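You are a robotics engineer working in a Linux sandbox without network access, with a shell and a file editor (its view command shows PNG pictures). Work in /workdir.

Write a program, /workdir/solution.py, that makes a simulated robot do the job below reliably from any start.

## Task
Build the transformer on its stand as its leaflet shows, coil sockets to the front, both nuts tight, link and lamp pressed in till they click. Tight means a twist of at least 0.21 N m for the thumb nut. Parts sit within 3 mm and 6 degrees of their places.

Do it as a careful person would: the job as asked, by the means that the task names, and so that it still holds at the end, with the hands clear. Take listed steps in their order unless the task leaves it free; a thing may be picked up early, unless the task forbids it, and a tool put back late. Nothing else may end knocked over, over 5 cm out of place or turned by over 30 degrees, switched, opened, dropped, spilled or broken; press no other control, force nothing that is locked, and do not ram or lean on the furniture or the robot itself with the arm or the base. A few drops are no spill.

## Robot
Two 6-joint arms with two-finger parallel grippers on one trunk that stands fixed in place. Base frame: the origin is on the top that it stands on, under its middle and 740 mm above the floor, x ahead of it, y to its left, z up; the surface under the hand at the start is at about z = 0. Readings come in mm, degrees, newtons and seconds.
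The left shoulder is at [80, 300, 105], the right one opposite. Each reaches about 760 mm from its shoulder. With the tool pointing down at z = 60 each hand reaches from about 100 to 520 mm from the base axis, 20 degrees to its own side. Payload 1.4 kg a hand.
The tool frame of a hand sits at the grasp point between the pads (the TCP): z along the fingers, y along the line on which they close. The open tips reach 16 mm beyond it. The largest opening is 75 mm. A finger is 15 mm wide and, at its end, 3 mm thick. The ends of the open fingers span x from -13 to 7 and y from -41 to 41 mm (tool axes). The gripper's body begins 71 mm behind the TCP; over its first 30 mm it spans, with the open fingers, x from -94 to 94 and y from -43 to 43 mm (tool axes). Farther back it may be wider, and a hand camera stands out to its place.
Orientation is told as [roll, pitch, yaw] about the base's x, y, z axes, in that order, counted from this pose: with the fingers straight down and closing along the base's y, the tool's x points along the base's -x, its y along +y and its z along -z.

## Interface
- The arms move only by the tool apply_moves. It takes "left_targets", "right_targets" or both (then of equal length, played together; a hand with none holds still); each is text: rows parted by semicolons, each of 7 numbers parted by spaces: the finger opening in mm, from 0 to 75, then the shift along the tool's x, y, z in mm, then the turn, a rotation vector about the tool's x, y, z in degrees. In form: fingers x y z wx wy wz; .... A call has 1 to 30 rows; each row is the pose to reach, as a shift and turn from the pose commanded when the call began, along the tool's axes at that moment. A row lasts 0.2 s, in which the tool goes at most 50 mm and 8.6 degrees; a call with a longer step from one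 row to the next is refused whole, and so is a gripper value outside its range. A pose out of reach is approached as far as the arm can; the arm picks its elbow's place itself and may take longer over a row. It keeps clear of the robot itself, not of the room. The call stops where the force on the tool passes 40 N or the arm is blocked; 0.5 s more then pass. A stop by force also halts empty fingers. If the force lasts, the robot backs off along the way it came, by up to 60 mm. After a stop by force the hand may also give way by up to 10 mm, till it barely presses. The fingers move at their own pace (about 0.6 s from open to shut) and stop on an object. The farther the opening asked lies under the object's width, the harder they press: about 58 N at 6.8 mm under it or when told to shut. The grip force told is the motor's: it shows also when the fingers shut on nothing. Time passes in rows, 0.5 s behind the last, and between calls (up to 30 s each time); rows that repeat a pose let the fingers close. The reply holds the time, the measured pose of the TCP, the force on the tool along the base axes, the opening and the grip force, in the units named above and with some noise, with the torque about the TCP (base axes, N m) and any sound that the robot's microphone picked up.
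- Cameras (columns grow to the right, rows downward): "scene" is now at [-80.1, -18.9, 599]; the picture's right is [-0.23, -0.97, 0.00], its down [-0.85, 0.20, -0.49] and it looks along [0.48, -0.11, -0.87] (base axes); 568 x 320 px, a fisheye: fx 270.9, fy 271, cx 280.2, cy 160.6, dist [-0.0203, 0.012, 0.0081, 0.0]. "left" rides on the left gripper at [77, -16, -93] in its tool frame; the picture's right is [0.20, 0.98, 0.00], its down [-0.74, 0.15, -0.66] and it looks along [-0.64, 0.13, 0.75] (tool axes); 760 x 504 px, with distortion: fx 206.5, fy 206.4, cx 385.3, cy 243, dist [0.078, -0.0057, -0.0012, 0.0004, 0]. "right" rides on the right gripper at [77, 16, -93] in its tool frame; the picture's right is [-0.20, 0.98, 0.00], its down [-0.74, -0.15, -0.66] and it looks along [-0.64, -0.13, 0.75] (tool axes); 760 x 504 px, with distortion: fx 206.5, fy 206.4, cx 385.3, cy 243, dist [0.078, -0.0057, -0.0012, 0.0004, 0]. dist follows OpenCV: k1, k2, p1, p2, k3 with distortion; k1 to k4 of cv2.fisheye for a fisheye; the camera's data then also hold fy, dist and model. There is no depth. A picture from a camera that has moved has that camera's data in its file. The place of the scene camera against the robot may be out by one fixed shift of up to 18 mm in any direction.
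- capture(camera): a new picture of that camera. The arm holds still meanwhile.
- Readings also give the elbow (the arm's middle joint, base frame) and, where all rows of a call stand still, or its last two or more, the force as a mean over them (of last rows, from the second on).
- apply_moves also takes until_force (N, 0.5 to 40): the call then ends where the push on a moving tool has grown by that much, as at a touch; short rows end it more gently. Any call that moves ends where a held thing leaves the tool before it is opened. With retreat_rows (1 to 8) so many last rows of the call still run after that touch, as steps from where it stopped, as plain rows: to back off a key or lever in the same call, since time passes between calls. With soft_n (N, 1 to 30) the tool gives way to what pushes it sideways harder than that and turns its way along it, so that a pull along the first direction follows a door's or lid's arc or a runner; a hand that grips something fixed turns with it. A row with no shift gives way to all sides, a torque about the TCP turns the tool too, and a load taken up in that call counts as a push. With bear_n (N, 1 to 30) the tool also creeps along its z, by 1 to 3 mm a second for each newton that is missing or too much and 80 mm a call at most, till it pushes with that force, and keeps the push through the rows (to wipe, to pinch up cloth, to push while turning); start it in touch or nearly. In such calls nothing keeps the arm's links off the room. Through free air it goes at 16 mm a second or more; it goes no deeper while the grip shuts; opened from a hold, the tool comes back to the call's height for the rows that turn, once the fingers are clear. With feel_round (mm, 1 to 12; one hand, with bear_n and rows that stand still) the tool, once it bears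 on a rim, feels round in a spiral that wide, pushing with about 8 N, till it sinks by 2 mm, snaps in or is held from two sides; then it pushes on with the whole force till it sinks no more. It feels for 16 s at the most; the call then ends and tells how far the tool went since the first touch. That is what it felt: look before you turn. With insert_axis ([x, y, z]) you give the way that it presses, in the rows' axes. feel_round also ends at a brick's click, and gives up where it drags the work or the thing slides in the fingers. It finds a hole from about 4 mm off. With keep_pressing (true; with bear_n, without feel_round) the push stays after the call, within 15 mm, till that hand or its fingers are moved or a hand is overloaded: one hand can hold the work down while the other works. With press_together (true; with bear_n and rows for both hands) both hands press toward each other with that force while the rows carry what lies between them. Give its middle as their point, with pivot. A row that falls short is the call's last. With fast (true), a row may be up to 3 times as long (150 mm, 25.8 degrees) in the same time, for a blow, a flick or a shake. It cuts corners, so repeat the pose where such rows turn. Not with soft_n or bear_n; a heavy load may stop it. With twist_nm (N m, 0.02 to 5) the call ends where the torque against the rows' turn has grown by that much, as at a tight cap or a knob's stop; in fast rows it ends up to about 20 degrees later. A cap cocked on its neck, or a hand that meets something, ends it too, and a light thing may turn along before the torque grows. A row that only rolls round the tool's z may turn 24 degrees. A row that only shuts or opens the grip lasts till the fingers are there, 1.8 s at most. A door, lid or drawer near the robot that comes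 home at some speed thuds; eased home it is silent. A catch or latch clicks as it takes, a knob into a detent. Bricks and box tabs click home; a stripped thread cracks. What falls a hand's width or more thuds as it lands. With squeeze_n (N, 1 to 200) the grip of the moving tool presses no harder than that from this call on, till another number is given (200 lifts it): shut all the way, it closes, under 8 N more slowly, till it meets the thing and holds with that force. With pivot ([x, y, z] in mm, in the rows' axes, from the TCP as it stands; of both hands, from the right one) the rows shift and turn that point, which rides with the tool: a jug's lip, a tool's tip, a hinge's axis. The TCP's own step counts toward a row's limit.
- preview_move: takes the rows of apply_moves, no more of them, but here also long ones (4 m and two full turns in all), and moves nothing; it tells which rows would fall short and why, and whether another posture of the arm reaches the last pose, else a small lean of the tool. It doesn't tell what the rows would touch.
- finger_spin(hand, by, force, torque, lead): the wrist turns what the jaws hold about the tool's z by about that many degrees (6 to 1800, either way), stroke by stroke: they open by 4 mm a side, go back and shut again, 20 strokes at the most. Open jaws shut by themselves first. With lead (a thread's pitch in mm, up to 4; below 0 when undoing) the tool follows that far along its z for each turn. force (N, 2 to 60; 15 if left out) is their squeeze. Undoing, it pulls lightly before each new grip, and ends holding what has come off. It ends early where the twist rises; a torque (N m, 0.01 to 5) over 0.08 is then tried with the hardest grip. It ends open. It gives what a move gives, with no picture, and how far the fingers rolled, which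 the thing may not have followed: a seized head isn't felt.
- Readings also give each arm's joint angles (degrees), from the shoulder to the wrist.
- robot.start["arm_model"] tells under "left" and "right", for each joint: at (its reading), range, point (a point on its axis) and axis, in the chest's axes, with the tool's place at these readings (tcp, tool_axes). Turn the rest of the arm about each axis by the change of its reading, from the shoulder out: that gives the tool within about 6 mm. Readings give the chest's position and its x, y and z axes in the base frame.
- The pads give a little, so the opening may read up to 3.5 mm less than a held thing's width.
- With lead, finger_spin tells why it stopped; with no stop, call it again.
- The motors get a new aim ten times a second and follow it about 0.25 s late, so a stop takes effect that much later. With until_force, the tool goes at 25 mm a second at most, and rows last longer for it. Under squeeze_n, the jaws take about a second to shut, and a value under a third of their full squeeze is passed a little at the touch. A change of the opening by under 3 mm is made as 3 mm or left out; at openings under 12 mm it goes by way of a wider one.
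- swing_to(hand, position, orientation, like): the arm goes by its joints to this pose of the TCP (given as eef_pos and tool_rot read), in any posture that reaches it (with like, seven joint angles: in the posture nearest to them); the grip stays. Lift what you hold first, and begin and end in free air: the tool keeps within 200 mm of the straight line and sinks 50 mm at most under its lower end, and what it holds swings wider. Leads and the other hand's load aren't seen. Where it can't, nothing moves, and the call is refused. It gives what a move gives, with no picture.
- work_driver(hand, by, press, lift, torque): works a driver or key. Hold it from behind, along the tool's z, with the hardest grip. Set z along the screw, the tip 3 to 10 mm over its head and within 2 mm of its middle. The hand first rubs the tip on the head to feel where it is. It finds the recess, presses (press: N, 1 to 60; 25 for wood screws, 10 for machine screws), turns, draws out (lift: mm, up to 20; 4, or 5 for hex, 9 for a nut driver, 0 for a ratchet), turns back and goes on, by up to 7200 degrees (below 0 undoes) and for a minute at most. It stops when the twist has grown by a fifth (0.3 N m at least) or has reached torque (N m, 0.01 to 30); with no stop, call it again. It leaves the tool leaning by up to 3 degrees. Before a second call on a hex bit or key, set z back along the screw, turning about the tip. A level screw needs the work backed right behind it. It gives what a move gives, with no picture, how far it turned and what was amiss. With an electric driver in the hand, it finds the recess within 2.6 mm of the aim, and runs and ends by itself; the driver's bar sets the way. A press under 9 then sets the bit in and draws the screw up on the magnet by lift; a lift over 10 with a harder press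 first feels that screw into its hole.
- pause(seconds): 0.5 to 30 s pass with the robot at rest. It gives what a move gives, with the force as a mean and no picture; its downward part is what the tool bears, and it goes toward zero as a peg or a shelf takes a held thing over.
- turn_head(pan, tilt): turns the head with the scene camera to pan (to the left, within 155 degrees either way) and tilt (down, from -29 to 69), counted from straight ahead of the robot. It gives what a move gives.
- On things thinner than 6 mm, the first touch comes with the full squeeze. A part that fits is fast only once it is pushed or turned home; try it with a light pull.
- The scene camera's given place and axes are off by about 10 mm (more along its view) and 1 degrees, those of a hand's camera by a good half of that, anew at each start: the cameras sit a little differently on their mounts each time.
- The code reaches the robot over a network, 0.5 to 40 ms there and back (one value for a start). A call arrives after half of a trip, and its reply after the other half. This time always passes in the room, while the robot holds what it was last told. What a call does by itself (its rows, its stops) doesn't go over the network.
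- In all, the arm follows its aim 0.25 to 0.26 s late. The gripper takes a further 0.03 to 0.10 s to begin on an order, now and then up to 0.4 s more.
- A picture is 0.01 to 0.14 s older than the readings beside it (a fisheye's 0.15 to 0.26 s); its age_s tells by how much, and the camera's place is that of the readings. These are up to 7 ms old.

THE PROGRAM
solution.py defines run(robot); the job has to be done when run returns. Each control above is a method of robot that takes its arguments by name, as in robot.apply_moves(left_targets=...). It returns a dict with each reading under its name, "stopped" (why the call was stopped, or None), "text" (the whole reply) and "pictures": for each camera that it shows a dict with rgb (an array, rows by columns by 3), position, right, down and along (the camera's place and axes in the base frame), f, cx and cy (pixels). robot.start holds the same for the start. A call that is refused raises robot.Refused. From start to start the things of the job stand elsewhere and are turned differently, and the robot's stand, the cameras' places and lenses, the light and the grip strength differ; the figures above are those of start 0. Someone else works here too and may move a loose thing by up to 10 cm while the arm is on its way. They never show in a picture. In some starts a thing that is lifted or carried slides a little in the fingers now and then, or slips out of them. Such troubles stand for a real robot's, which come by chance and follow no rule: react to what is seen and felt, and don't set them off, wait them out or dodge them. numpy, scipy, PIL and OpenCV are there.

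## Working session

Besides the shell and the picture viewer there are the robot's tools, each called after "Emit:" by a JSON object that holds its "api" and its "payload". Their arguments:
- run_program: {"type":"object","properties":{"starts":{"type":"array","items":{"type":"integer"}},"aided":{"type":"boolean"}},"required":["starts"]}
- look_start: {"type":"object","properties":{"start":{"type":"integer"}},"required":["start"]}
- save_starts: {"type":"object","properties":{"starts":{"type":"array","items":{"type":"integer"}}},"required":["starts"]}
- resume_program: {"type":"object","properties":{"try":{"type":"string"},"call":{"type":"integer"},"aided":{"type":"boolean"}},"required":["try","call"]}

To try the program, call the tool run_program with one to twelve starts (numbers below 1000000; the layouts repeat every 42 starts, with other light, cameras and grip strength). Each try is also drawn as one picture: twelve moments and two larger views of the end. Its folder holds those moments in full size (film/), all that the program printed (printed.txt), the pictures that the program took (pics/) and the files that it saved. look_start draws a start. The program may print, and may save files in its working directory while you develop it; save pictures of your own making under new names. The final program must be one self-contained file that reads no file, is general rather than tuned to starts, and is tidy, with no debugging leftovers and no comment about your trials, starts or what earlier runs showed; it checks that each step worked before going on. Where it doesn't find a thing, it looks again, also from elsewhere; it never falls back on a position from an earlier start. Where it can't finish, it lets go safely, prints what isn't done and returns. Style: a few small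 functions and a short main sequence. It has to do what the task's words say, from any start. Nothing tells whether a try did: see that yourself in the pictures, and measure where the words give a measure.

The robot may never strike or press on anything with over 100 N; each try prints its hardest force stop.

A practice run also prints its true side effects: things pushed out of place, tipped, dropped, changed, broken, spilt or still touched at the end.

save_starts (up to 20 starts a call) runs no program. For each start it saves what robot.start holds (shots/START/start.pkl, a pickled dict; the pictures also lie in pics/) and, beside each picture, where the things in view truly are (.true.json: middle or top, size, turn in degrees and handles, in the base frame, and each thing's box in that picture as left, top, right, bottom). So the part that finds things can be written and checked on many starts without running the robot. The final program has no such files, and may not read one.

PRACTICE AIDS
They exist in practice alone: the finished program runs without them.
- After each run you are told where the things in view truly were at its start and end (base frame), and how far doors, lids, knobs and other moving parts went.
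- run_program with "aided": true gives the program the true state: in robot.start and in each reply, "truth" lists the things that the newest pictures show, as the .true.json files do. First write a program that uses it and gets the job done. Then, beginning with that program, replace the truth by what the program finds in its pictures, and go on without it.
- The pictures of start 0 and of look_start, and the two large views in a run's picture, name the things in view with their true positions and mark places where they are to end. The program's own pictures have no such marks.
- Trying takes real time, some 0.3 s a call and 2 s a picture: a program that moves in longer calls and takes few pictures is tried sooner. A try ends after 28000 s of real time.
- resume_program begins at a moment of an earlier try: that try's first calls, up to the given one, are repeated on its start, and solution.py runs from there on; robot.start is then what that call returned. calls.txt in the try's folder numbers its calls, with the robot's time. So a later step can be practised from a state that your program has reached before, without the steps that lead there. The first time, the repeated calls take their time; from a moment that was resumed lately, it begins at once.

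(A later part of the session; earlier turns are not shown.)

```bash
cd /workdir; cat src/a_geom.py src/b_shapes.py src/c_view.py
```

```text
"""Build the demountable transformer on its stand, guided by the cameras.

Units are mm, degrees, N and s. Poses are 4x4 matrices in a world frame that is tied to the stand.
"""
from collections import namedtuple
from contextlib import suppress
from copy import copy
from itertools import product
from operator import itemgetter

import cv2
import numpy as np
from scipy.optimize import least_squares
from scipy.spatial import ConvexHull
from scipy.spatial.transform import Rotation

inv, norm, first = np.linalg.inv, np.linalg.norm, itemgetter(0)
X, Y, Z = 0, 1, 2
EYE = np.eye(4)
RNG = np.random.default_rng(0)


class Failed(Exception):
    """A step did not work out."""


MISHAPS = Failed, ValueError, cv2.error


# ---------------------------------------------------------------- poses

def pose(position=(0, 0, 0), rotation=np.eye(3)):
    T = np.tile(EYE, np.broadcast_shapes(np.shape(position)[:-1], np.shape(rotation)[:-2]) + (1, 1))
    T[..., :3, :3], T[..., :3, 3] = rotation, position
    return T


def shift(x=0., y=0., z=0.):
    return pose(np.stack(np.broadcast_arrays(x, y, z), -1))


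def turn(axis, degrees):
    angle, i, j = np.radians(degrees), (axis + 1) % 3, (axis + 2) % 3
    T = np.tile(EYE, np.shape(angle) + (1, 1))
    T[..., i, i] = T[..., j, j] = np.cos(angle)
    T[..., j, i], T[..., i, j] = np.sin(angle), -np.sin(angle)
    return T


def twist(v):
    """The pose given by a shift and a rotation vector."""
    v = np.asarray(v, float)
    return pose(v[..., :3], Rotation.from_rotvec(v[..., 3:], degrees=True).as_matrix())


def untwist(T):
    return np.concatenate([T[..., :3, 3], Rotation.from_matrix(T[..., :3, :3]).as_rotvec(degrees=True)], -1)


def apply(T, points):
    return points @ np.swapaxes(T[..., :3, :3], -1, -2) + T[..., None, :3, 3]


def unit(v):
    return v / (norm(v, axis=-1, keepdims=True) + 1e-12)


def apart(A, B):
    """Distance and angle between two poses."""
    d = untwist(inv(A) @ B)
    return norm(d[..., :3], axis=-1), norm(d[..., 3:], axis=-1)


def above(T, height):
    return shift(z=height) @ T


def spread(*sigmas):
    return np.diag(np.square(np.array(sigmas, float)))


# ---------------------------------------------------------------- arm kinematics

DOWN = turn(Y, 180)
SHOULDER = {"right": np.array([60., -300, 105]), "left": np.array([60., 300, 105])}
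MIRRORED = {"right": np.ones(6), "left": np.array([-1, 1, 1, 1, -1, -1])}
LIMITS = np.array([[-148, -88, 24, -88, -88, -118], [173, 118, 175, 88, 88, 118.]])
PARKED = np.array([-60., -10, 85, 78, 0, 0])
LINKS = [(shift(), Z, 1, 0), (shift(20), Y, 1, 0), (shift(z=264), Y, 1, -90),
         (shift(245, 0, 60), Y, 1, -90), (shift(z=-74), X, -1, 0), (shift(), Z, -1, 0)]
TOOL = shift(-44, 0, -166.3) @ DOWN
MASSES = [(1, (0, 0, 132), 1.47), (2, (122, 0, 54), .98), (3, (20, 0, -55), .47),
          (4, (0, 0, -20), .4), (5, (-10, 0, -90), .7)]
# Balls (centre, radius) round the right hand, and capsules (ends, radius) round the trunk and the parked left arm.
HAND_BALLS = np.array([(78, 17, -114, 23), (-44, 0, -140, 34), (-44, 0, -200, 44), (-8, -36, -2, 25), (-8, 36, -2, 25),
                       *product((-80, -10), (-42, 42), [-64], [30])], float)
TRUNK = [((60, -375, 34), (60, -225, 34), 36), ((60, 225, 34), (60, 375, 34), 36), ((46, 0, 0), (-212, 0, 586), 14),
         ((3, 0, 0), (3, 0, 20), 50), ((70, 317, 105), (70, 317, 106), 43), ((70, 317, 105), (47, 277, 365), 32)]


def link_frames(side, q):
    frames = [pose(SHOULDER[side])]
    for j, (offset, axis, sign, zero) in enumerate(LINKS):
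        frames.append(frames[-1] @ offset @ turn(axis, sign * q[..., j] + zero))
    return frames[1:]


def forward(side, q):
    return link_frames(side, q)[-1] @ TOOL


def backward(side, T):
    """Joint angles for tool poses; outside the limits where there are none."""
    wrist = T @ inv(TOOL)
    x, y, z = np.moveaxis(wrist[..., :3, 3] - SHOULDER[side], -1, 0)
    q1 = np.degrees(np.arctan2(y, x))
    M = turn(Z, -q1) @ wrist
    pitch = np.arctan2(M[..., 0, 2], M[..., 2, 2])
    out, up, fore = np.hypot(x, y) - 20 + 74 * np.sin(pitch), z + 74 * np.cos(pitch), np.hypot(245, 60)
    d = np.hypot(out, up)
    q2 = np.arctan2(out, up) - np.arccos(np.clip((264 ** 2 + d * d - fore ** 2) / (2 * 264 * d), -1, 1))
    q3 = np.pi + np.arctan2(60, 245) - np.arccos(np.clip((264 ** 2 + fore ** 2 - d * d) / (2 * 264 * fore), -1, 1))
    q5, q6 = np.arcsin(np.clip(M[..., 1, 2], -1, 1)), -np.arctan2(M[..., 1, 0], M[..., 1, 1])
    return np.stack([q1, *np.degrees([q2, q3, pitch - q2 - q3 + np.pi, q5, q6])], -1)


def distance_to_line(points, a, b):
    span = np.subtract(b, a)
    along = np.clip(((points - a) * span).sum(-1) / (span ** 2).sum(-1), 0, 1)
    return norm(points - a - along[..., None] * span, axis=-1)


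def joint_room(side, q):
    """About how many degrees are left till a joint meets its stop, the hand the robot, or the wrist the first axis."""
    q = q * MIRRORED[side]
    frames = link_frames("right", q)
    balls = np.concatenate([apply(frames[5] @ TOOL, HAND_BALLS[:, :3]), apply(frames[4], np.array([[81., 0, 0]]))], -2)
    shoulder, over, elbow = (apply(frames[1], np.array([[0., 0, z]])) for z in (0, 1, 264))
    capsules = TRUNK + [(shoulder, over, 43), (shoulder, elbow, 32)]
    gaps = [distance_to_line(balls, a, b) - radius for a, b, radius in capsules]
    gap = (np.min(gaps, 0) - np.r_[HAND_BALLS[:, 3], 38]).min(-1)
    ahead = (inv(frames[0]) @ frames[5])[..., X, 3]
    return np.min([np.minimum(q - LIMITS[0], LIMITS[1] - q).min(-1), gap / 2 - 2, ahead - 55], 0)


def joint_torques(side, q, loads):
    """Torques (N m) of forces, each given as (link, point on that link, force)."""
    frames, torques = link_frames(side, q), np.zeros(np.shape(q))
    for link, point, force in loads:
        at = apply(frames[link], np.array([point], float))[..., 0, :]
        for j in range(link + 1):
            axis = LINKS[j][2] * frames[j][..., :3, LINKS[j][1]]
            torques[..., j] += (axis * np.cross(at - frames[j][..., :3, 3], force)).sum(-1) / 1000
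    return torques


def own_weight(side, q):
    return joint_torques(side, q, [(link, point, (0, 0, -9.81 * mass)) for link, point, mass in MASSES])


# ---------------------------------------------------------------- shapes

def pm(half):
    return -half, half


def box(xs, ys, zs):
    return np.array([(x, y, z) for x in xs for y in ys for z in zs], float)


def ring(x, y, radius, z, n=16):
    a = np.arange(n) * 2 * np.pi / n
    return np.c_[x + radius * np.cos(a), y + radius * np.sin(a), np.full(n, z)]


def rod(x, y, *radii_at_heights, n=16):
    return np.vstack([ring(x, y, radius, z, n) for radius, z in radii_at_heights])


def skin(corners, step):
    """Points spread over the surface of a convex solid."""
    points = [corners]
    for a, b, c in corners[ConvexHull(corners).simplices]:
        n = int(2 * max(norm(b - a), norm(c - a), norm(c - b)) / step) + 1
        u, v = np.mgrid[:n + 1, :n + 1].reshape(2, -1) / n
        points.append((a + np.outer(u, b - a) + np.outer(v, c - a))[u + v < 1.001])
    points = np.vstack(points)
    return points[np.unique(np.round(points / step), axis=0, return_index=True)[1]]


class Shape:
    """Convex solids, each (colour, corners[, edge radius]), and the rims of holes in upward and downward faces."""

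    def __init__(self, solids, holes=(), holes_below=()):
        self.solids = [(s[0], s[1]) for s in solids]
        self.corners = np.vstack([s[1] for s in solids])
        self.middle = (self.corners.min(0) + self.corners.max(0)) / 2
        self.reach = norm(self.corners - self.middle, axis=1).max()
        self.colours = list(dict.fromkeys(s[0] for s in solids))
        self.skins = [skin(s[1], max(3, self.reach / 12)) for s in solids]
        hulls = [ConvexHull(s[1]) for s in solids]
        planes = [np.unique(h.equations.round(5), axis=0) for h in hulls]
        self.planes, self.first = np.vstack(planes), np.cumsum([0] + [len(p) for p in planes[:-1]])
        lines = [(a, b, facing, facing, 0) for rims, facing in ((holes, EYE[Z, :3]), (holes_below, -EYE[Z, :3]))
                 for rim in rims for a, b in zip(rim, np.roll(rim, 1, 0))]
        for hull, solid in zip(hulls, solids):
            normals = hull.equations[:, :3]
            lines += [(*hull.points[np.delete(hull.simplices[f], k)], normals[f], normals[g], sum(solid[2:]))
                      for f, others in enumerate(hull.neighbors) for k, g in enumerate(others)
                      if g > f and normals[f] @ normals[g] < .9995]
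        self.sample_edges(lines)

    def sample_edges(self, lines, step=2.5):
        rows = []
        for a, b, left, right, radius in lines:
            length = norm(b - a)
            n = max(1, round(length / step))
            rows += [np.r_[a + t * (b - a), unit(b - a), left, right, radius, length / n]
                     for t in (np.arange(n) + .5) / n if min(t, 1 - t) * length >= radius]
        rows = np.array(rows)
        P, left, right = rows[:, :3], rows[:, 6:9], rows[:, 9:12]
        filled = sum((self.depth(P + .2 * (u * left + v * right)) < 0) * 1 for u in pm(1) for v in pm(1))
        rows = rows[np.where((left * right).sum(1) < .3, filled % 2 == 1, self.depth(P + .2 * (left + right)) > 0)]
        self.points, self.along, self.left, self.right, self.radius, self.length = np.split(rows, [3, 6, 9, 12, 13], 1)
        self.sharp = abs((self.left * self.right).sum(1) - .875) > .12499

    def depth(self, points):
        """About the distance from the shape, below zero inside it."""
        return np.maximum.reduceat(points @ self.planes[:, :3].T + self.planes[:, 3], self.first, axis=-1).min(-1)

    def hides(self, eye, points):
        e, p = (v @ self.planes[:, :3].T + self.planes[:, 3] + .15 for v in (eye, points))
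        t = e / np.where(e == p, 1e-9, e - p)
        enter = np.maximum.reduceat(np.where(e > 0, np.where(p > 0, 2, t), 0), self.first, axis=1)
        leave = np.minimum.reduceat(np.where((e <= 0) & (p > 0), t, 1), self.first, axis=1)
        return (enter < leave).any(1)

    def outline(self, eye):
        """Indices and places of the edge samples that show from the eye."""
        sight = eye - self.points
        a, b = (self.left * sight).sum(1) > 0, (self.right * sight).sum(1) > 0
        k = np.flatnonzero((a != b) | (a & self.sharp))
        k = k[~self.hides(eye, self.points[k])]
        outward, grazing = self.left[k] + self.right[k], unit(np.cross(self.along[k], sight[k]))
        grazing *= np.sign((grazing * outward).sum(1, keepdims=True))
        return k, self.points[k] + self.radius[k] * (np.where((a != b)[k, None], grazing, unit(outward)) - outward)


PLATE_TOP, POST_Y, POST_TOP, LEG_Y, SOCKET_X, SOCKET_TOP = 15, 76, 133.5, 35, -35, 24
MIRROR = None  # the colour of a face that only shows its surroundings
PINS = [(MIRROR, rod(0, y, (1, 0), (2, 3), (2, 15), n=8)) for y in pm(9.5)]
STAND = Shape([("green", box(pm(62), pm(95), (0, PLATE_TOP)), 2)]
              + [("steel", rod(0, y, (4, PLATE_TOP), (4, POST_TOP))) for y in pm(POST_Y)]
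              + [("green", box((11.5 * s, 15.5 * s), pm(30), (PLATE_TOP, 20.5)), .7) for s in pm(1)]
              + [("green", box(pm(9.5), (46.5 * s, 50.5 * s), (PLATE_TOP, 20.5)), .7) for s in pm(1)]
              + [("green", box((59 * s, 84.4 * s), (58 * t, 82.6 * t), (0, 1.2))) for s in pm(1) for t in pm(1)])
CORE = Shape([("iron", box(pm(10), pm(45), (0, 20)))]
             + [("iron", box(pm(10), (25 * s, 45 * s), (0, 70))) for s in pm(1)])
YOKE = Shape([("iron", box(pm(10), pm(45), (0, 20)))])
BAR = Shape([("steel", box(pm(12), pm(90), (10, 12))), (MIRROR, box(pm(12), pm(90), (0, 10)))],
            [ring(0, y, 4.8, 12) for y in pm(POST_Y)])
NUT = Shape([("brass", rod(0, 0, (15, 5), (15, 15), n=32)), ("brass", rod(0, 0, (9, 0), (9, 5), n=24))],
            [ring(0, 0, 4.1, 15, 12)], [ring(0, 0, 4.1, 0, 12)])
LINK = Shape([("yellow", box(pm(6), pm(15), (15, 36)), 1.5)] + PINS)
LAMP = Shape([("white", box(pm(8), pm(15), (13.2, 31.5)), 1), ("brass", rod(0, 0, (5.4, 31.5), (5.4, 38), n=12)),
              (MIRROR, rod(0, 0, (4.8, 40.4), (6, 43), (5.8, 45.7), (4.3, 48.2), (1.5, 49.8), n=12))] + PINS)
HOLDER = Shape([("beech", box(pm(22), pm(56), (0, 20)))], [ring(0, a + b, 2.7, 20, 8) for a in pm(31) for b in pm(9.5)])


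def coil_shape(colour):
    return Shape([(colour, box(pm(24), pm(24), (44, 46))), ("copper", box(pm(20.3), pm(20.3), (2, 44))),
                  (colour, box((-45, -24), pm(19), (0, SOCKET_TOP))), (colour, box(pm(24), pm(24), (0, 2)))],
                 [box(pm(10.5), pm(10.5), [46])[[0, 1, 3, 2]]]
                 + [ring(SOCKET_X, y, 2.25, SOCKET_TOP, 8) for y in pm(9.5)])


FINGER = np.vstack([box((-5.5, 6.5), (0, 3), [16]), box((-20, 7.5), (0, 5.5), [0]),
                    box((-90, 8), (0, 22), [-48]), box((-97, 8), (2, 23), [-62])])
PALM = [box((-100, 12), pm(43), (-100, -62)), rod(-44, 0, (33, -100), (33, -130), (45, -150), (45, -200)),
        box((10, 94), pm(33), (-130, -76))]
FINGER_SHAPE = Shape([("iron", FINGER + [0, -1, 0]), ("iron", FINGER + [1, 2, 1])])
FINGER_SKIN = np.array([p for p in skin(FINGER, 3) if p[Z] > -25] + [p for p in skin(FINGER, 7) if p[Z] <= -25])
PALM_SKIN = np.vstack([skin(corners, 11) for corners in PALM])
WRIST_SKIN = apply(turn(Y, 90), skin(rod(0, 0, (36, 30), (36, 97), n=12), 16))


def hand_points(opening):
    finger = FINGER_SKIN + [0, opening / 2, 0]
    return np.vstack([finger, finger * [1, -1, 1], PALM_SKIN])


def with_wrist(points, tools, q):
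    """Where points of the tool's frame and those of the wrist's motor are, for tool poses and their joint angles."""
    wrists = tools @ inv(TOOL) @ turn(Z, q[..., 5])
    return np.concatenate([apply(np.float32(T), np.float32(p)) for T, p in ((tools, points), (wrists, WRIST_SKIN))], -2)


# ---------------------------------------------------------------- pictures and edge fitting

def sample(image, uv):
    n = uv.size // 2
    grid = np.pad(np.float32(uv).reshape(n, 2), ((0, 256 - n % 256), (0, 0))).reshape(-1, 256, 2)
    found = cv2.remap(image, grid, None, cv2.INTER_CUBIC, borderMode=cv2.BORDER_REPLICATE)
    return found.reshape(-1, 3)[:n].reshape(uv.shape[:-1] + (3,))


def given_pose(picture):
    axes = np.transpose([picture[axis] for axis in ("right", "down", "along")])
    return pose(picture["position"], Rotation.from_matrix(axes).as_matrix())


OPPONENT = np.array([[.58, .58, .58], [1.06, -1.06, 0], [.61, .61, -1.22]], np.float32).T


class View:
    """A picture, its camera's pose, and what rides in front of that camera as (shape, pose in the camera's frame)."""

    def __init__(self, picture, camera, riders=(), joints=None):
        self.picture, self.pose, self.joints, self.riders = picture, camera, joints, []
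        self.table, self.ruled_out, self.located, self.grip_seen = None, [], False, False
        self.image = cv2.GaussianBlur(picture["rgb"].astype(np.float32), (0, 0), .6) @ OPPONENT
        self.open = np.ones(self.image.shape[:2], np.uint8)
        for shape, T in riders:
            self.add_rider(shape, T)

    def add_rider(self, shape, T):
        self.riders.append((shape, T))
        for points in shape.skins:
            uv, seen = self.project(apply(T, points))
            if seen.any():
                outline = cv2.convexHull(uv.clip(-2000, 2000).astype(np.int32))
                cv2.polylines(cv2.fillConvexPoly(self.open, outline, 0), [outline], True, 0, 7)

    def colours(self, uv):
        return (sample(self.image, uv) @ inv(OPPONENT)).clip(0)

    def project(self, points):
        """Pixels of points in the camera's frame, and whether they lie in the picture."""
        x, y, z = np.moveaxis(points, -1, 0)
        p, r = self.picture, np.hypot(x, y) + 1e-9
        d = p["dist"]
        if p["model"] == "fisheye":
            t = np.arctan2(r, z)
            u, v = np.array([x, y]) * t * np.polyval([d[3], d[2], d[1], d[0], 1], t * t) / r
        else:
            x, y = np.array([x, y]) / np.maximum(z, r / 3)
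            s = x * x + y * y
            k = np.polyval([d[4], d[1], d[0], 1], s)
            u, v = x * k + 2 * d[2] * x * y + d[3] * (s + 2 * x * x), y * k + d[2] * (s + 2 * y * y) + 2 * d[3] * x * y
        uv = np.stack([p["f"] * u + p["cx"], p["fy"] * v + p["cy"]], -1)
        return uv, (z > .45 * r) & (uv > 4).all(-1) & (uv < np.array(self.open.shape[::-1]) - 5).all(-1)

    def shows(self, points):
        """Pixels of points in the camera's frame, and whether they lie in the picture and beside the riders."""
        uv, seen = self.project(points)
        seen[seen] = self.open[tuple(uv[seen].astype(int).T[::-1])] > 0
        return uv, seen

    def hidden(self, points, others):
        """Which points (camera frame) lie behind the riders or behind other (shape, world pose) pairs."""
        hidden = np.zeros(len(points), bool)
        for shape, T in self.riders + [(shape, inv(self.pose) @ T) for shape, T in others]:
            near = ~hidden & (norm(np.cross(unit(points), apply(T, shape.middle[None])), axis=1) < shape.reach)
            if near.any():
                hidden[near] = shape.hides(inv(T)[:3, 3], apply(inv(T), points[near]))
        return hidden

    def clearness(self, points, others):
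        """How well the picture shows points on the bench, from 0 to 1."""
        local = apply(inv(self.pose), points)
        nearness = np.minimum(1, 200 ** 2 * self.pose[Z, 3] / norm(local, axis=1) ** 3)
        return nearness * (self.shows(local)[1] & ~self.hidden(local, others))

    def edges(self, shape, T, others):
        """The edge samples in sight: points on the shape, pixels, directions across the edge, weights."""
        M = inv(self.pose) @ T
        k, points = shape.outline(inv(M)[:3, 3])
        uv, seen = self.project(apply(M, points))
        seen[seen] = ~self.hidden(apply(M, points[seen]), others)
        k, points, uv = k[seen], points[seen], uv[seen]
        along = self.project(apply(M, points + shape.along[k] * shape.length[k]))[0] - uv
        return points, uv, unit(along)[:, ::-1] * [-1, 1], np.minimum(norm(along, axis=1) / 3, 1)

    def nearest_edges(self, uv, across, reach):
        """How far off the nearest clear edge in the picture lies, and how clear it is."""
        steps, n = np.arange(-reach - 1, reach + 1.01, .5), np.arange(len(uv))
        beside = np.arange(-1, 2)[:, None] * (across[:, None, None, ::-1] * [-1, 1])
        profile = sample(self.image, uv[:, None, None] + steps[:, None, None] * across[:, None, None] + beside).mean(2)
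        slope = norm(profile[:, 2:] - profile[:, :-2], axis=2)
        inner = slope[:, 1:-1]
        peak = (inner >= slope[:, :-2]) & (inner > slope[:, 2:])
        score = peak * inner / (inner + 20) * np.exp(-.5 * (steps[2:-2] / (.6 * reach)) ** 2)
        i = score.argmax(1)
        a, b, c = slope[n, i], slope[n, i + 1], slope[n, i + 2]
        offset = steps[i + 2] + .25 * (a - c) / np.minimum(a - 2 * b + c, -1e-6)
        return np.clip(offset, -reach, reach), (score[n, i] > 0) * b * b / (b * b + 100)


def sightings(views, group, T, others):
    """(view, points in the group's frame, pixels, across, weights) for a rigid group of (shape, pose) at pose T."""
    for view in views:
        found = [view.edges(shape, T @ G, [(s, T @ H) for s, H in group if H is not G] + list(others))
                 for shape, G in group]
        points = np.vstack([apply(G, f[0]) for (_, G), f in zip(group, found)])
        if len(points) > 5:
            yield (view, points, *(np.concatenate([f[i] for f in found]) for i in (1, 2, 3)))


class Fit:
    """A group's pose, drawn from a guess onto the edges in the pictures, and the share of its outline found there."""

    def __init__(self, views, group, guess, prior, covariance, others=(), reaches=(5, 3, 2, 2)):
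        self.pose, self.share, self.support, self.information = guess, 0., 0., np.zeros((6, 6))
        for reach in reaches:
            seen = list(sightings(views, group, self.pose, others))
            if seen:
                self.step(seen, reach, prior, inv(covariance))

    def step(self, seen, reach, prior, stiffness):
        nudges, rows = self.pose @ twist(np.eye(6) * .05), []
        for view, points, uv, across, weights in seen:
            offset, clear = view.nearest_edges(uv, across, reach)
            moved = view.project(apply(inv(view.pose) @ nudges, points))[0] - uv
            rows.append(np.c_[(moved * across).sum(-1).T / .05, -offset, clear * weights, weights])
        J, (miss, clear, weights) = np.vstack(rows)[:, :6], np.vstack(rows)[:, 6:].T
        change, off = np.zeros(6), untwist(inv(prior) @ self.pose)
        for i in range(6):
            w = clear / (1 + ((miss + J @ change) / max(.4, reach * .5 * .7 ** i)) ** 2) ** 2
            self.information = J.T @ (J * w[:, None])
            change = -np.linalg.solve(self.information + stiffness, J.T @ (w * miss) + stiffness @ off)
        self.pose = self.pose @ twist(change)
        self.support = (clear * (abs(miss + J @ change) < .8)).sum()
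        self.share = self.support / weights.sum()


def promising(view, group, centre, covariance, others, count, samples):
    """Of many random poses about the centre, those that lay the outline best on edges."""
    for _, points, uv, across, weights in sightings([view], group, centre, others):
        k = slice(None, None, 1 + len(points) // 400)
        poses = centre @ twist(RNG.multivariate_normal(np.zeros(6), covariance, samples))
        pixels = view.project(apply(inv(view.pose) @ poses, points[k]))[0]
        doubt = np.median(norm(pixels - uv[k], axis=-1))
        if doubt > 1.5:
            gap = min(3., doubt / 8 + .7)
            soft = cv2.GaussianBlur(view.image, (0, 0), gap)
            slope = norm(sample(soft, pixels + gap * across[k]) - sample(soft, pixels - gap * across[k]), axis=-1)
            return list(poses[np.argsort(-(slope / (slope + 25)) @ weights[k])[:count]])
    return []


def align(view, group, prior, covariance, others=(), rounds=1):
    """Fit a group whose pose is known only roughly. Further rounds try out what the best fit leaves loose."""
    fits, centre, doubt = [Fit([view], group, prior, prior, covariance, others)], prior, covariance
    reaches = (12, 8, 5, 3, 2, 2)[3 - rounds:]
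    for _ in range(rounds):
        guesses = promising(view, group, centre, doubt, others, 1 + rounds, 200 + 300 * rounds ** 2)
        fits += [Fit([view], group, guess, prior, covariance, others, reaches) for guess in guesses]
        best = max(fits, key=lambda fit: fit.share)
        centre, doubt = best.pose, inv(best.information / (8 * best.support + 1) + inv(covariance))
    return max(fits, key=lambda fit: fit.share)
```

```bash
cd /workdir; cat src/d_find.py src/e_terrain.py
```

```text
# ---------------------------------------------------------------- finding things by colour and outline

# Mean and spread of brightness, red against green and blue against green: logarithms, relative to the bench top.
COLOURS = {"bench": (-.08, -.003, .012, .2, .024, .04), "side bench": (0, -.11, .21, .2, .022, .03),
           "sheen": (-.35, -.09, .19, .3, .03, .05), "iron": (-.95, -.035, .06, .27, .05, .08),
           "green": (-.7, -.22, .11, .25, .04, .05),
           "steel": (.05, -.06, .14, .35, .025, .035), "white": (.2, -.065, .145, .3, .026, .036),
           "red": (-.9, 1.05, 0, .3, .25, .17), "blue": (-.75, -.42, .72, .3, .15, .18),
           "copper": (-1.05, .65, -.55, .25, .13, .2), "brass": (-.55, .15, -.62, .28, .05, .16),
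           "yellow": (-.35, .17, -1.25, .25, .05, .3), "beech": (-.22, .155, -.18, .25, .04, .06)}
UPRIGHT, UPSIDE_DOWN = [shift()], [turn(Y, 180)]
ON_FACE, ON_END = [turn(Y, 90), turn(Y, -90)], [turn(X, 90), turn(X, -90)]
SURE = .35


def bench_colour(view):
    """The colour of the bench top, the commonest brownish one in front of the robot."""
    grid = np.mgrid[120:480:6, -300:300:6, :1].reshape(3, -1).T
    uv, seen = view.shows(apply(inv(view.pose), grid))
    r, g, b = view.colours(uv[seen]).T
    brown = (r > 1.25 * b) & (r > 1.03 * g) & (r < 1.35 * g)
    return np.median([r[brown], g[brown], b[brown]], 1)


def colour_misfits(view, uv):
    rgb = view.colours(uv)
    logs, glare = np.log((rgb + 8) / (view.table + 8)), ((rgb.min(-1, keepdims=True) - 145) / 70).clip(0, 1)
    features = np.stack([logs.mean(-1), logs[..., 0] - logs[..., 1], logs[..., 2] - logs[..., 1]], -1)
    features = np.float32(features + glare * (COLOURS["white"][:3] - features))
    misfit = {name: 3 * np.log1p((((features - np.float32(c[:3])) / np.float32(c[3:])) ** 2).sum(-1) / 3)
              for name, c in COLOURS.items()}
    misfit["iron"] = np.minimum(misfit["iron"], misfit.pop("sheen") + 1)
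    return {name: values + 99 * (name in view.ruled_out) for name, values in misfit.items()}


def colour_scores(view, uv, colours):
    """From -1 to 1: how much the pixels look like each of the colours."""
    misfit = colour_misfits(view, uv)
    ground, best = np.minimum(misfit["bench"], misfit["side bench"]), np.min(list(misfit.values()), 0)
    scores = [0 * best if c is MIRROR else np.minimum((ground - misfit[c]) / 1.5, 1.5 - (misfit[c] - best) / 2)
              for c in colours]
    return np.stack(scores, -1).clip(-1, 1)


def likeness(views, shape, T, others):
    """How well the pictures' colours agree with a shape at pose T, and its share in sight. Lit faces count most."""
    painted = [(shape.colours.index(c), skin) for (c, _), skin in zip(shape.solids, shape.skins) if c is not MIRROR]
    points = np.vstack([skin + .8 * unit(skin.mean(0) - skin) for _, skin in painted])
    colour = np.concatenate([[c] * len(skin) for c, skin in painted])
    weights = np.where(shape.depth(points + 2 * T[Z, :3]) > 0, 1, .3)
    sums, counts, total = np.zeros(len(shape.colours)), np.zeros(len(shape.colours)), 1e-9
    for view in views:
        M = inv(view.pose) @ T
        eye = inv(M)[:3, 3]
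        k = np.flatnonzero(~shape.hides(eye, points + 2 * unit(eye - points)))
        uv, seen = view.shows(apply(M, points[k]))
        seen[seen] = ~view.hidden(apply(M, points[k[seen]]), others)
        total, k = total + weights[k].sum(), k[seen]
        if len(k):
            scores = colour_scores(view, uv[seen], shape.colours)[np.arange(len(k)), colour[k]]
            np.add.at(sums, colour[k], weights[k] * scores)
            np.add.at(counts, colour[k], weights[k])
    worst = (sums / (counts + 1e-9))[counts > 3].min(initial=1)
    return sums.sum() / (counts.sum() + 1e-9) * np.clip(worst + 1.2, .2, 1), counts.sum() / total


def standing_out(views, shape, T, others):
    """The share of the top round a resting shape that differs from it in colour."""
    corners = apply(T, shape.corners)
    outline = cv2.convexHull(np.float32(corners[:, None, :2] + ring(0, 0, 9, 0)[:, :2]).reshape(-1, 2))[:, 0]
    around = np.vstack([np.linspace(a, b, int(norm(b - a) / 4) + 1) for a, b in zip(outline, np.roll(outline, 1, 0))])
    alike = [[False]]
    for view in views:
        local = apply(inv(view.pose), np.c_[around, np.full(len(around), corners[:, Z].min())])
        uv, seen = view.shows(local)
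        seen &= ~view.hidden(local, others + [(shape, T)])
        alike.append(colour_scores(view, uv[seen], shape.colours[:1])[:, 0] > .5)
    return 1 - np.concatenate(alike).mean()


def rating(views, shape, fit, others):
    agreement, in_sight = likeness(views, shape, fit.pose, others)
    return fit.share * agreement * min(1, in_sight / .4) * standing_out(views, shape, fit.pose, others) ** 2


class Chart:
    """A level grid over the bench on which pictures and shapes are projected."""

    def __init__(self, centre, half, step, height):
        n = np.int32(np.broadcast_to(half, 2) / step)
        self.origin, self.step, self.height = centre[:2] - n * step, step, height
        cells = np.moveaxis(np.mgrid[:2 * n[0] + 1, :2 * n[1] + 1, :1][..., 0], 0, -1)
        self.points = cells * step + np.r_[self.origin, height]

    def draw(self, image, eye, corners, value):
        sight = corners - eye
        cast = eye + sight * ((eye[Z] - self.height) / np.maximum(-sight[:, Z], 5))[:, None]
        outline = cv2.convexHull(np.int32((cast[:, 1::-1] - self.origin[::-1]) / self.step * 8))
        cv2.fillConvexPoly(image, outline, value, shift=3)

    def covered(self, view, things):
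        mask = np.zeros(self.points.shape[:2], np.uint8)
        for shape, T in things:
            for _, corners in shape.solids:
                self.draw(mask, view.pose[:3, 3], apply(T, corners), 1)
        return cv2.dilate(mask, np.ones((3, 3))) > 0

    def scores(self, view, colours, others):
        """Colour scores, zero where the view is blocked or known things account for it."""
        uv, seen = view.shows(apply(inv(view.pose), self.points))
        scores = colour_scores(view, uv, colours) * seen[..., None]
        for shape, T in others:
            mask = self.covered(view, [(shape, T)])
            if mask.any():
                theirs = colour_scores(view, uv[mask], shape.colours).max(-1, keepdims=True)
                scores[mask] = (scores[mask] - theirs.clip(0)).clip(0) * (theirs < 0)
                seen &= ~mask | (scores.max(-1) > 0)
        return scores.astype(np.float32), seen

    def stencil(self, eye, shape, T):
        """One layer for each of the shape's colours, with a negative border."""
        labels = np.zeros(self.points.shape[:2], np.uint8)
        for colour, corners in sorted(shape.solids, key=lambda s: -norm(apply(T, s[1]).mean(0) - eye)):
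            self.draw(labels, eye, apply(T, corners), shape.colours.index(colour) + 1)
        layers = np.float32(labels[..., None] == np.arange(1, len(shape.colours) + 1))
        return np.dstack([layers, -np.float32((cv2.dilate(labels, np.ones((5, 5))) > 0) & (labels == 0))])


def resting(shape, rest, floor=0.):
    """The shape in that attitude, centred over the origin and standing on the floor."""
    corners = apply(rest, shape.corners)
    return shift(*-(corners.min(0) + corners.max(0))[:2] / 2, floor - corners[:, Z].min()) @ rest


def blobs(views, shape, rest, others, centre, half, level):
    """The likeliest places of a shape, by its colours as seen from straight above."""
    step = max(2.5, shape.reach / 20)
    chart = Chart(centre, half, step, apply(rest, shape.solids[0][1])[:, Z].max())
    total, weight = 0, 1e-7
    for view in views:
        scores, seen = chart.scores(view, shape.colours, others)
        near = (seen * view.pose[Z, 3] / norm(chart.points - view.pose[:3, 3], axis=-1) ** 3)[..., None]
        total, weight = total + near * scores, weight + near
    small = Chart(np.zeros(2), shape.reach + 3 * step, step, chart.height)
    stencils = [small.stencil(np.array([0, 0, 1e5]), shape, turn(Z, yaw) @ rest) for yaw in range(0, 360, 10)]
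    n = len(small.points) // 2
    scores = np.pad(with_border(total / weight * level[cells_of(chart.points)][..., None]), ((n, n), (n, n), (0, 0)))
    heat = np.max([cv2.matchTemplate(scores, s, cv2.TM_CCORR) / s.clip(0).sum() for s in stencils], 0)
    peaks = np.argwhere((heat >= cv2.dilate(heat, np.ones((n | 1, n | 1)))) & (heat > max(.03, .3 * heat.max())))
    return [chart.points[i, j] for i, j in sorted(peaks, key=lambda p: -heat[tuple(p)])[:8]]


def with_border(scores):
    """Adds the layer that meets a stencil's border."""
    return np.float32(np.dstack([scores, scores[..., 0].clip(0)]))


def best_views(views, point, others, count=3):
    around = point + box(pm(15), pm(15), (0, 10))

    def worth(view):
        local = apply(inv(view.pose), around)
        return (view.shows(local)[1] & ~view.hidden(local, others)).mean() * view.pose[Z, 3] / norm(local[0]) ** 2
    return [view for view in sorted(views, key=worth, reverse=True)[:count] if worth(view) > 0]


def match(views, shape, rest, others, spot, yaws):
    """The best poses of a resting shape near a spot, by the colours under its stencil."""
    step, slack = max(1.5, shape.reach / 30), 12
    half = 1.5 * shape.reach + 5 * step
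    inner, outer = Chart(spot, half, step, spot[Z]), Chart(spot, half + slack * step, step, spot[Z])
    poses = shift(*spot[:2]) @ turn(Z, yaws) @ rest
    total = 0
    for view in views:
        scores = with_border(outer.scores(view, shape.colours, others)[0])
        stencils = (inner.stencil(view.pose[:3, 3], shape, T) for T in poses)
        total += np.array([cv2.matchTemplate(scores, stencil, cv2.TM_CCORR) for stencil in stencils])
    best, found = total.max((1, 2)), []
    for k in np.argsort(-best):
        distinct = all(abs((yaws[k] - yaws[j] + 180) % 360 - 180) > 40 for j, _ in found)
        if distinct and best[k] > max(0, .75 * best.max()):
            cell = np.array(np.unravel_index(total[k].argmax(), total[k].shape))
            found.append((k, shift(*outer.origin - inner.origin + cell * step) @ poses[k]))
    return [T for _, T in found[:4]]


def level_spread(T, slide, spin, rise=1., lean=.7):
    """Covariance, in its own frame, of a thing that may slide and spin on a level top."""
    R = np.kron(np.eye(2), T[:3, :3])
    return R.T @ spread(slide, slide, rise, lean, lean, spin) @ R


def ruling_out(view, colour):
    view = copy(view)
    view.ruled_out = [colour]
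    return view


def search(views, shape, rests, others, centre, half, ground, yaws=np.arange(0, 360, 6), rise=1., lean=.7):
    """(rating, pose) of a shape's best match in the area, where the ground has the height that its rest asks for."""
    def level(rest):
        return abs(ground.ravel() - apply(rest, shape.corners)[:, Z].min()) < 7

    def examine(views, rest, spot):
        near, found = best_views(views, spot, others), []
        for guess in match(near, shape, rest, others, spot, yaws) if near and level(rest)[cells_of(spot)] else []:
            doubt = level_spread(guess, 8, 10, rise, lean)
            fit = Fit(near, [(shape, EYE)], guess, guess, doubt, others, (8, 5, 3, 2, 2))
            if level(rest)[cells_of(apply(fit.pose, np.vstack(shape.skins)))].mean() > .7:
                found.append((rating(near, shape, fit, others), fit.pose))
        return found

    found, readings = [(0., None)], [views]
    if shape.colours[0] in ("iron", "steel", "white"):
        readings.append([ruling_out(view, "side bench") for view in views])
    for views, rest in product(readings, rests):
        for spot in blobs(views, shape, rest, others, centre, half, level(rest)):
            found += examine(views, rest, spot)
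            if max(map(first, found)) > SURE:
                rivals = [rival for other in rests if other is not rest for rival in examine(views, other, spot)]
                return max(found + rivals, key=first)
    return max(found, key=first)


def onto_green(view, stand, covariance):
    """The camera pose, within the given doubt, that lays the stand's plate best on the green in the picture."""
    pixels = np.moveaxis(np.indices(view.open.shape)[::-1], 0, -1)
    green = colour_scores(view, pixels, ["green"] * 3) * view.open[..., None]
    grid = np.mgrid[-84:85:7, -119:120:7, :1].reshape(3, -1).T + [0, 0, PLATE_TOP]
    depth = STAND.depth(grid - [0, 0, 1])
    points, sign = apply(stand, grid[abs(depth - 6) > 6]), np.where(depth < 0, 1, -1)[abs(depth - 6) > 6]
    mean, doubt = np.zeros(6), 2 * covariance
    for _ in range(10):
        tries = RNG.multivariate_normal(mean, doubt, 400)
        uv, seen = view.project(apply(inv(view.pose @ twist(tries)), points))
        score = (sample(np.float32(green), uv)[..., 0] * seen) @ sign - (tries @ inv(covariance) * tries).sum(1)
        best = tries[np.argsort(-score)[:40]]
        mean, doubt = best.mean(0), .8 * np.cov(best.T) + .2 * doubt
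    return view.pose @ twist(mean)


# ---------------------------------------------------------------- obstacles

MAP_ORIGIN, MAP_SIZE = np.array([-250, -900]), (1050, 1800)


def cells_of(points):
    i, j = (np.int32(points[..., k] - MAP_ORIGIN[k] + .5).clip(0, MAP_SIZE[k] - 1) for k in (X, Y))
    return i * MAP_SIZE[Y] + j


def disc(width):
    return cv2.getStructuringElement(cv2.MORPH_ELLIPSE, (int(width) | 1,) * 2)


def raised(ground, solids):
    """A copy of a height map with convex solids standing on it."""
    top = ground.copy()
    for corners in sorted(solids, key=lambda c: c[:, Z].max()):
        outline = cv2.convexHull(np.int32((corners[:, 1::-1] - MAP_ORIGIN[::-1]) * 8))
        cv2.fillConvexPoly(top, outline, float(corners[:, Z].max()), shift=3)
    return np.maximum(top, ground)


def robot_ground(bases):
    """Heights of the feet of the robot's arms and mast, given where each arm's base frame truly lies."""
    solids = [apply(base, corners + SHOULDER[side] * [1, 1, 0]) for side, base in bases.items()
              for corners in (box(pm(33), pm(97), (0, 8)), rod(0, 0, (44, 0), (44, 50)))]
    return raised(np.zeros(MAP_SIZE, np.float32), solids + [apply(bases["right"], rod(25, 0, (50, 0), (50, 50)))])


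def clutter(views, things):
    """Maps of the places where the pictures show something unknown, and of those where they show the bare bench."""
    chart = Chart(MAP_ORIGIN + np.array(MAP_SIZE) / 2, np.array(MAP_SIZE) / 2, 2.5, 1)
    bare, seen = 0, 0
    for view in views:
        uv, shown = view.shows(apply(inv(view.pose), chart.points))
        shown &= ~chart.covered(view, things) & (norm(chart.points - view.pose[:3, 3], axis=-1) < 3 * view.pose[Z, 3])
        bench = np.zeros(shown.shape, np.uint8)
        bench[shown] = colour_scores(view, uv[shown], ["iron", "white", "green", "red", "blue", "beech"]).max(-1) < 0
        bare, seen = bare + np.int32(cv2.morphologyEx(bench, cv2.MORPH_OPEN, disc(3))), seen + shown
    maps = (seen > 0) & (bare <= seen / 4), bare > seen / 2
    return [cv2.resize(np.uint8(m), MAP_SIZE[::-1], interpolation=cv2.INTER_NEAREST) for m in maps]


def boards(cluttered, bare, stand):
    """Heights of the big things. Whatever isn't bare bench behind the stand is taken for a board that leans back."""
    behind = np.arange(MAP_SIZE[X])[:, None] + MAP_ORIGIN[X] - stand[X, 3]
    solid = cv2.morphologyEx(cluttered | ((bare == 0) & (behind > 195)), cv2.MORPH_CLOSE, disc(7))
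    flat = cv2.morphologyEx(solid * (behind <= 150), cv2.MORPH_OPEN, np.ones((80, 80)))
    leaning = cv2.morphologyEx(solid * (behind > 150), cv2.MORPH_OPEN, np.ones((41, 61)))
    return np.float32(flat * 40 + (np.cumsum(leaning, 0) * 2.8).clip(0, 280))


class Terrain:
    """Height maps of the obstacles, grown by a few margins, each with a penalty for breaking it."""
    MARGINS = (1.5, .8, 1000), (4, 1.2, 30), (9, 6, 8), (18, 15, 2)

    def __init__(self, ground, things, litter):
        self.top = raised(ground, [apply(T, corners) for shape, T in things for _, corners in shape.solids])
        self.layers = [(np.float32(litter).ravel() * 16, 20)]
        for wide, high, cost in self.MARGINS:
            grown = cv2.dilate(self.top, disc(2 * wide))
            self.layers.append(((grown + np.where(grown > 2, high, 1)).ravel(), cost))

    def penalty(self, points):
        """For each set of points, the sum of the penalties that it earns."""
        cells = cells_of(points)
        return sum(cost * (points[..., Z] < heights[cells]).any(-1) for heights, cost in self.layers)
```

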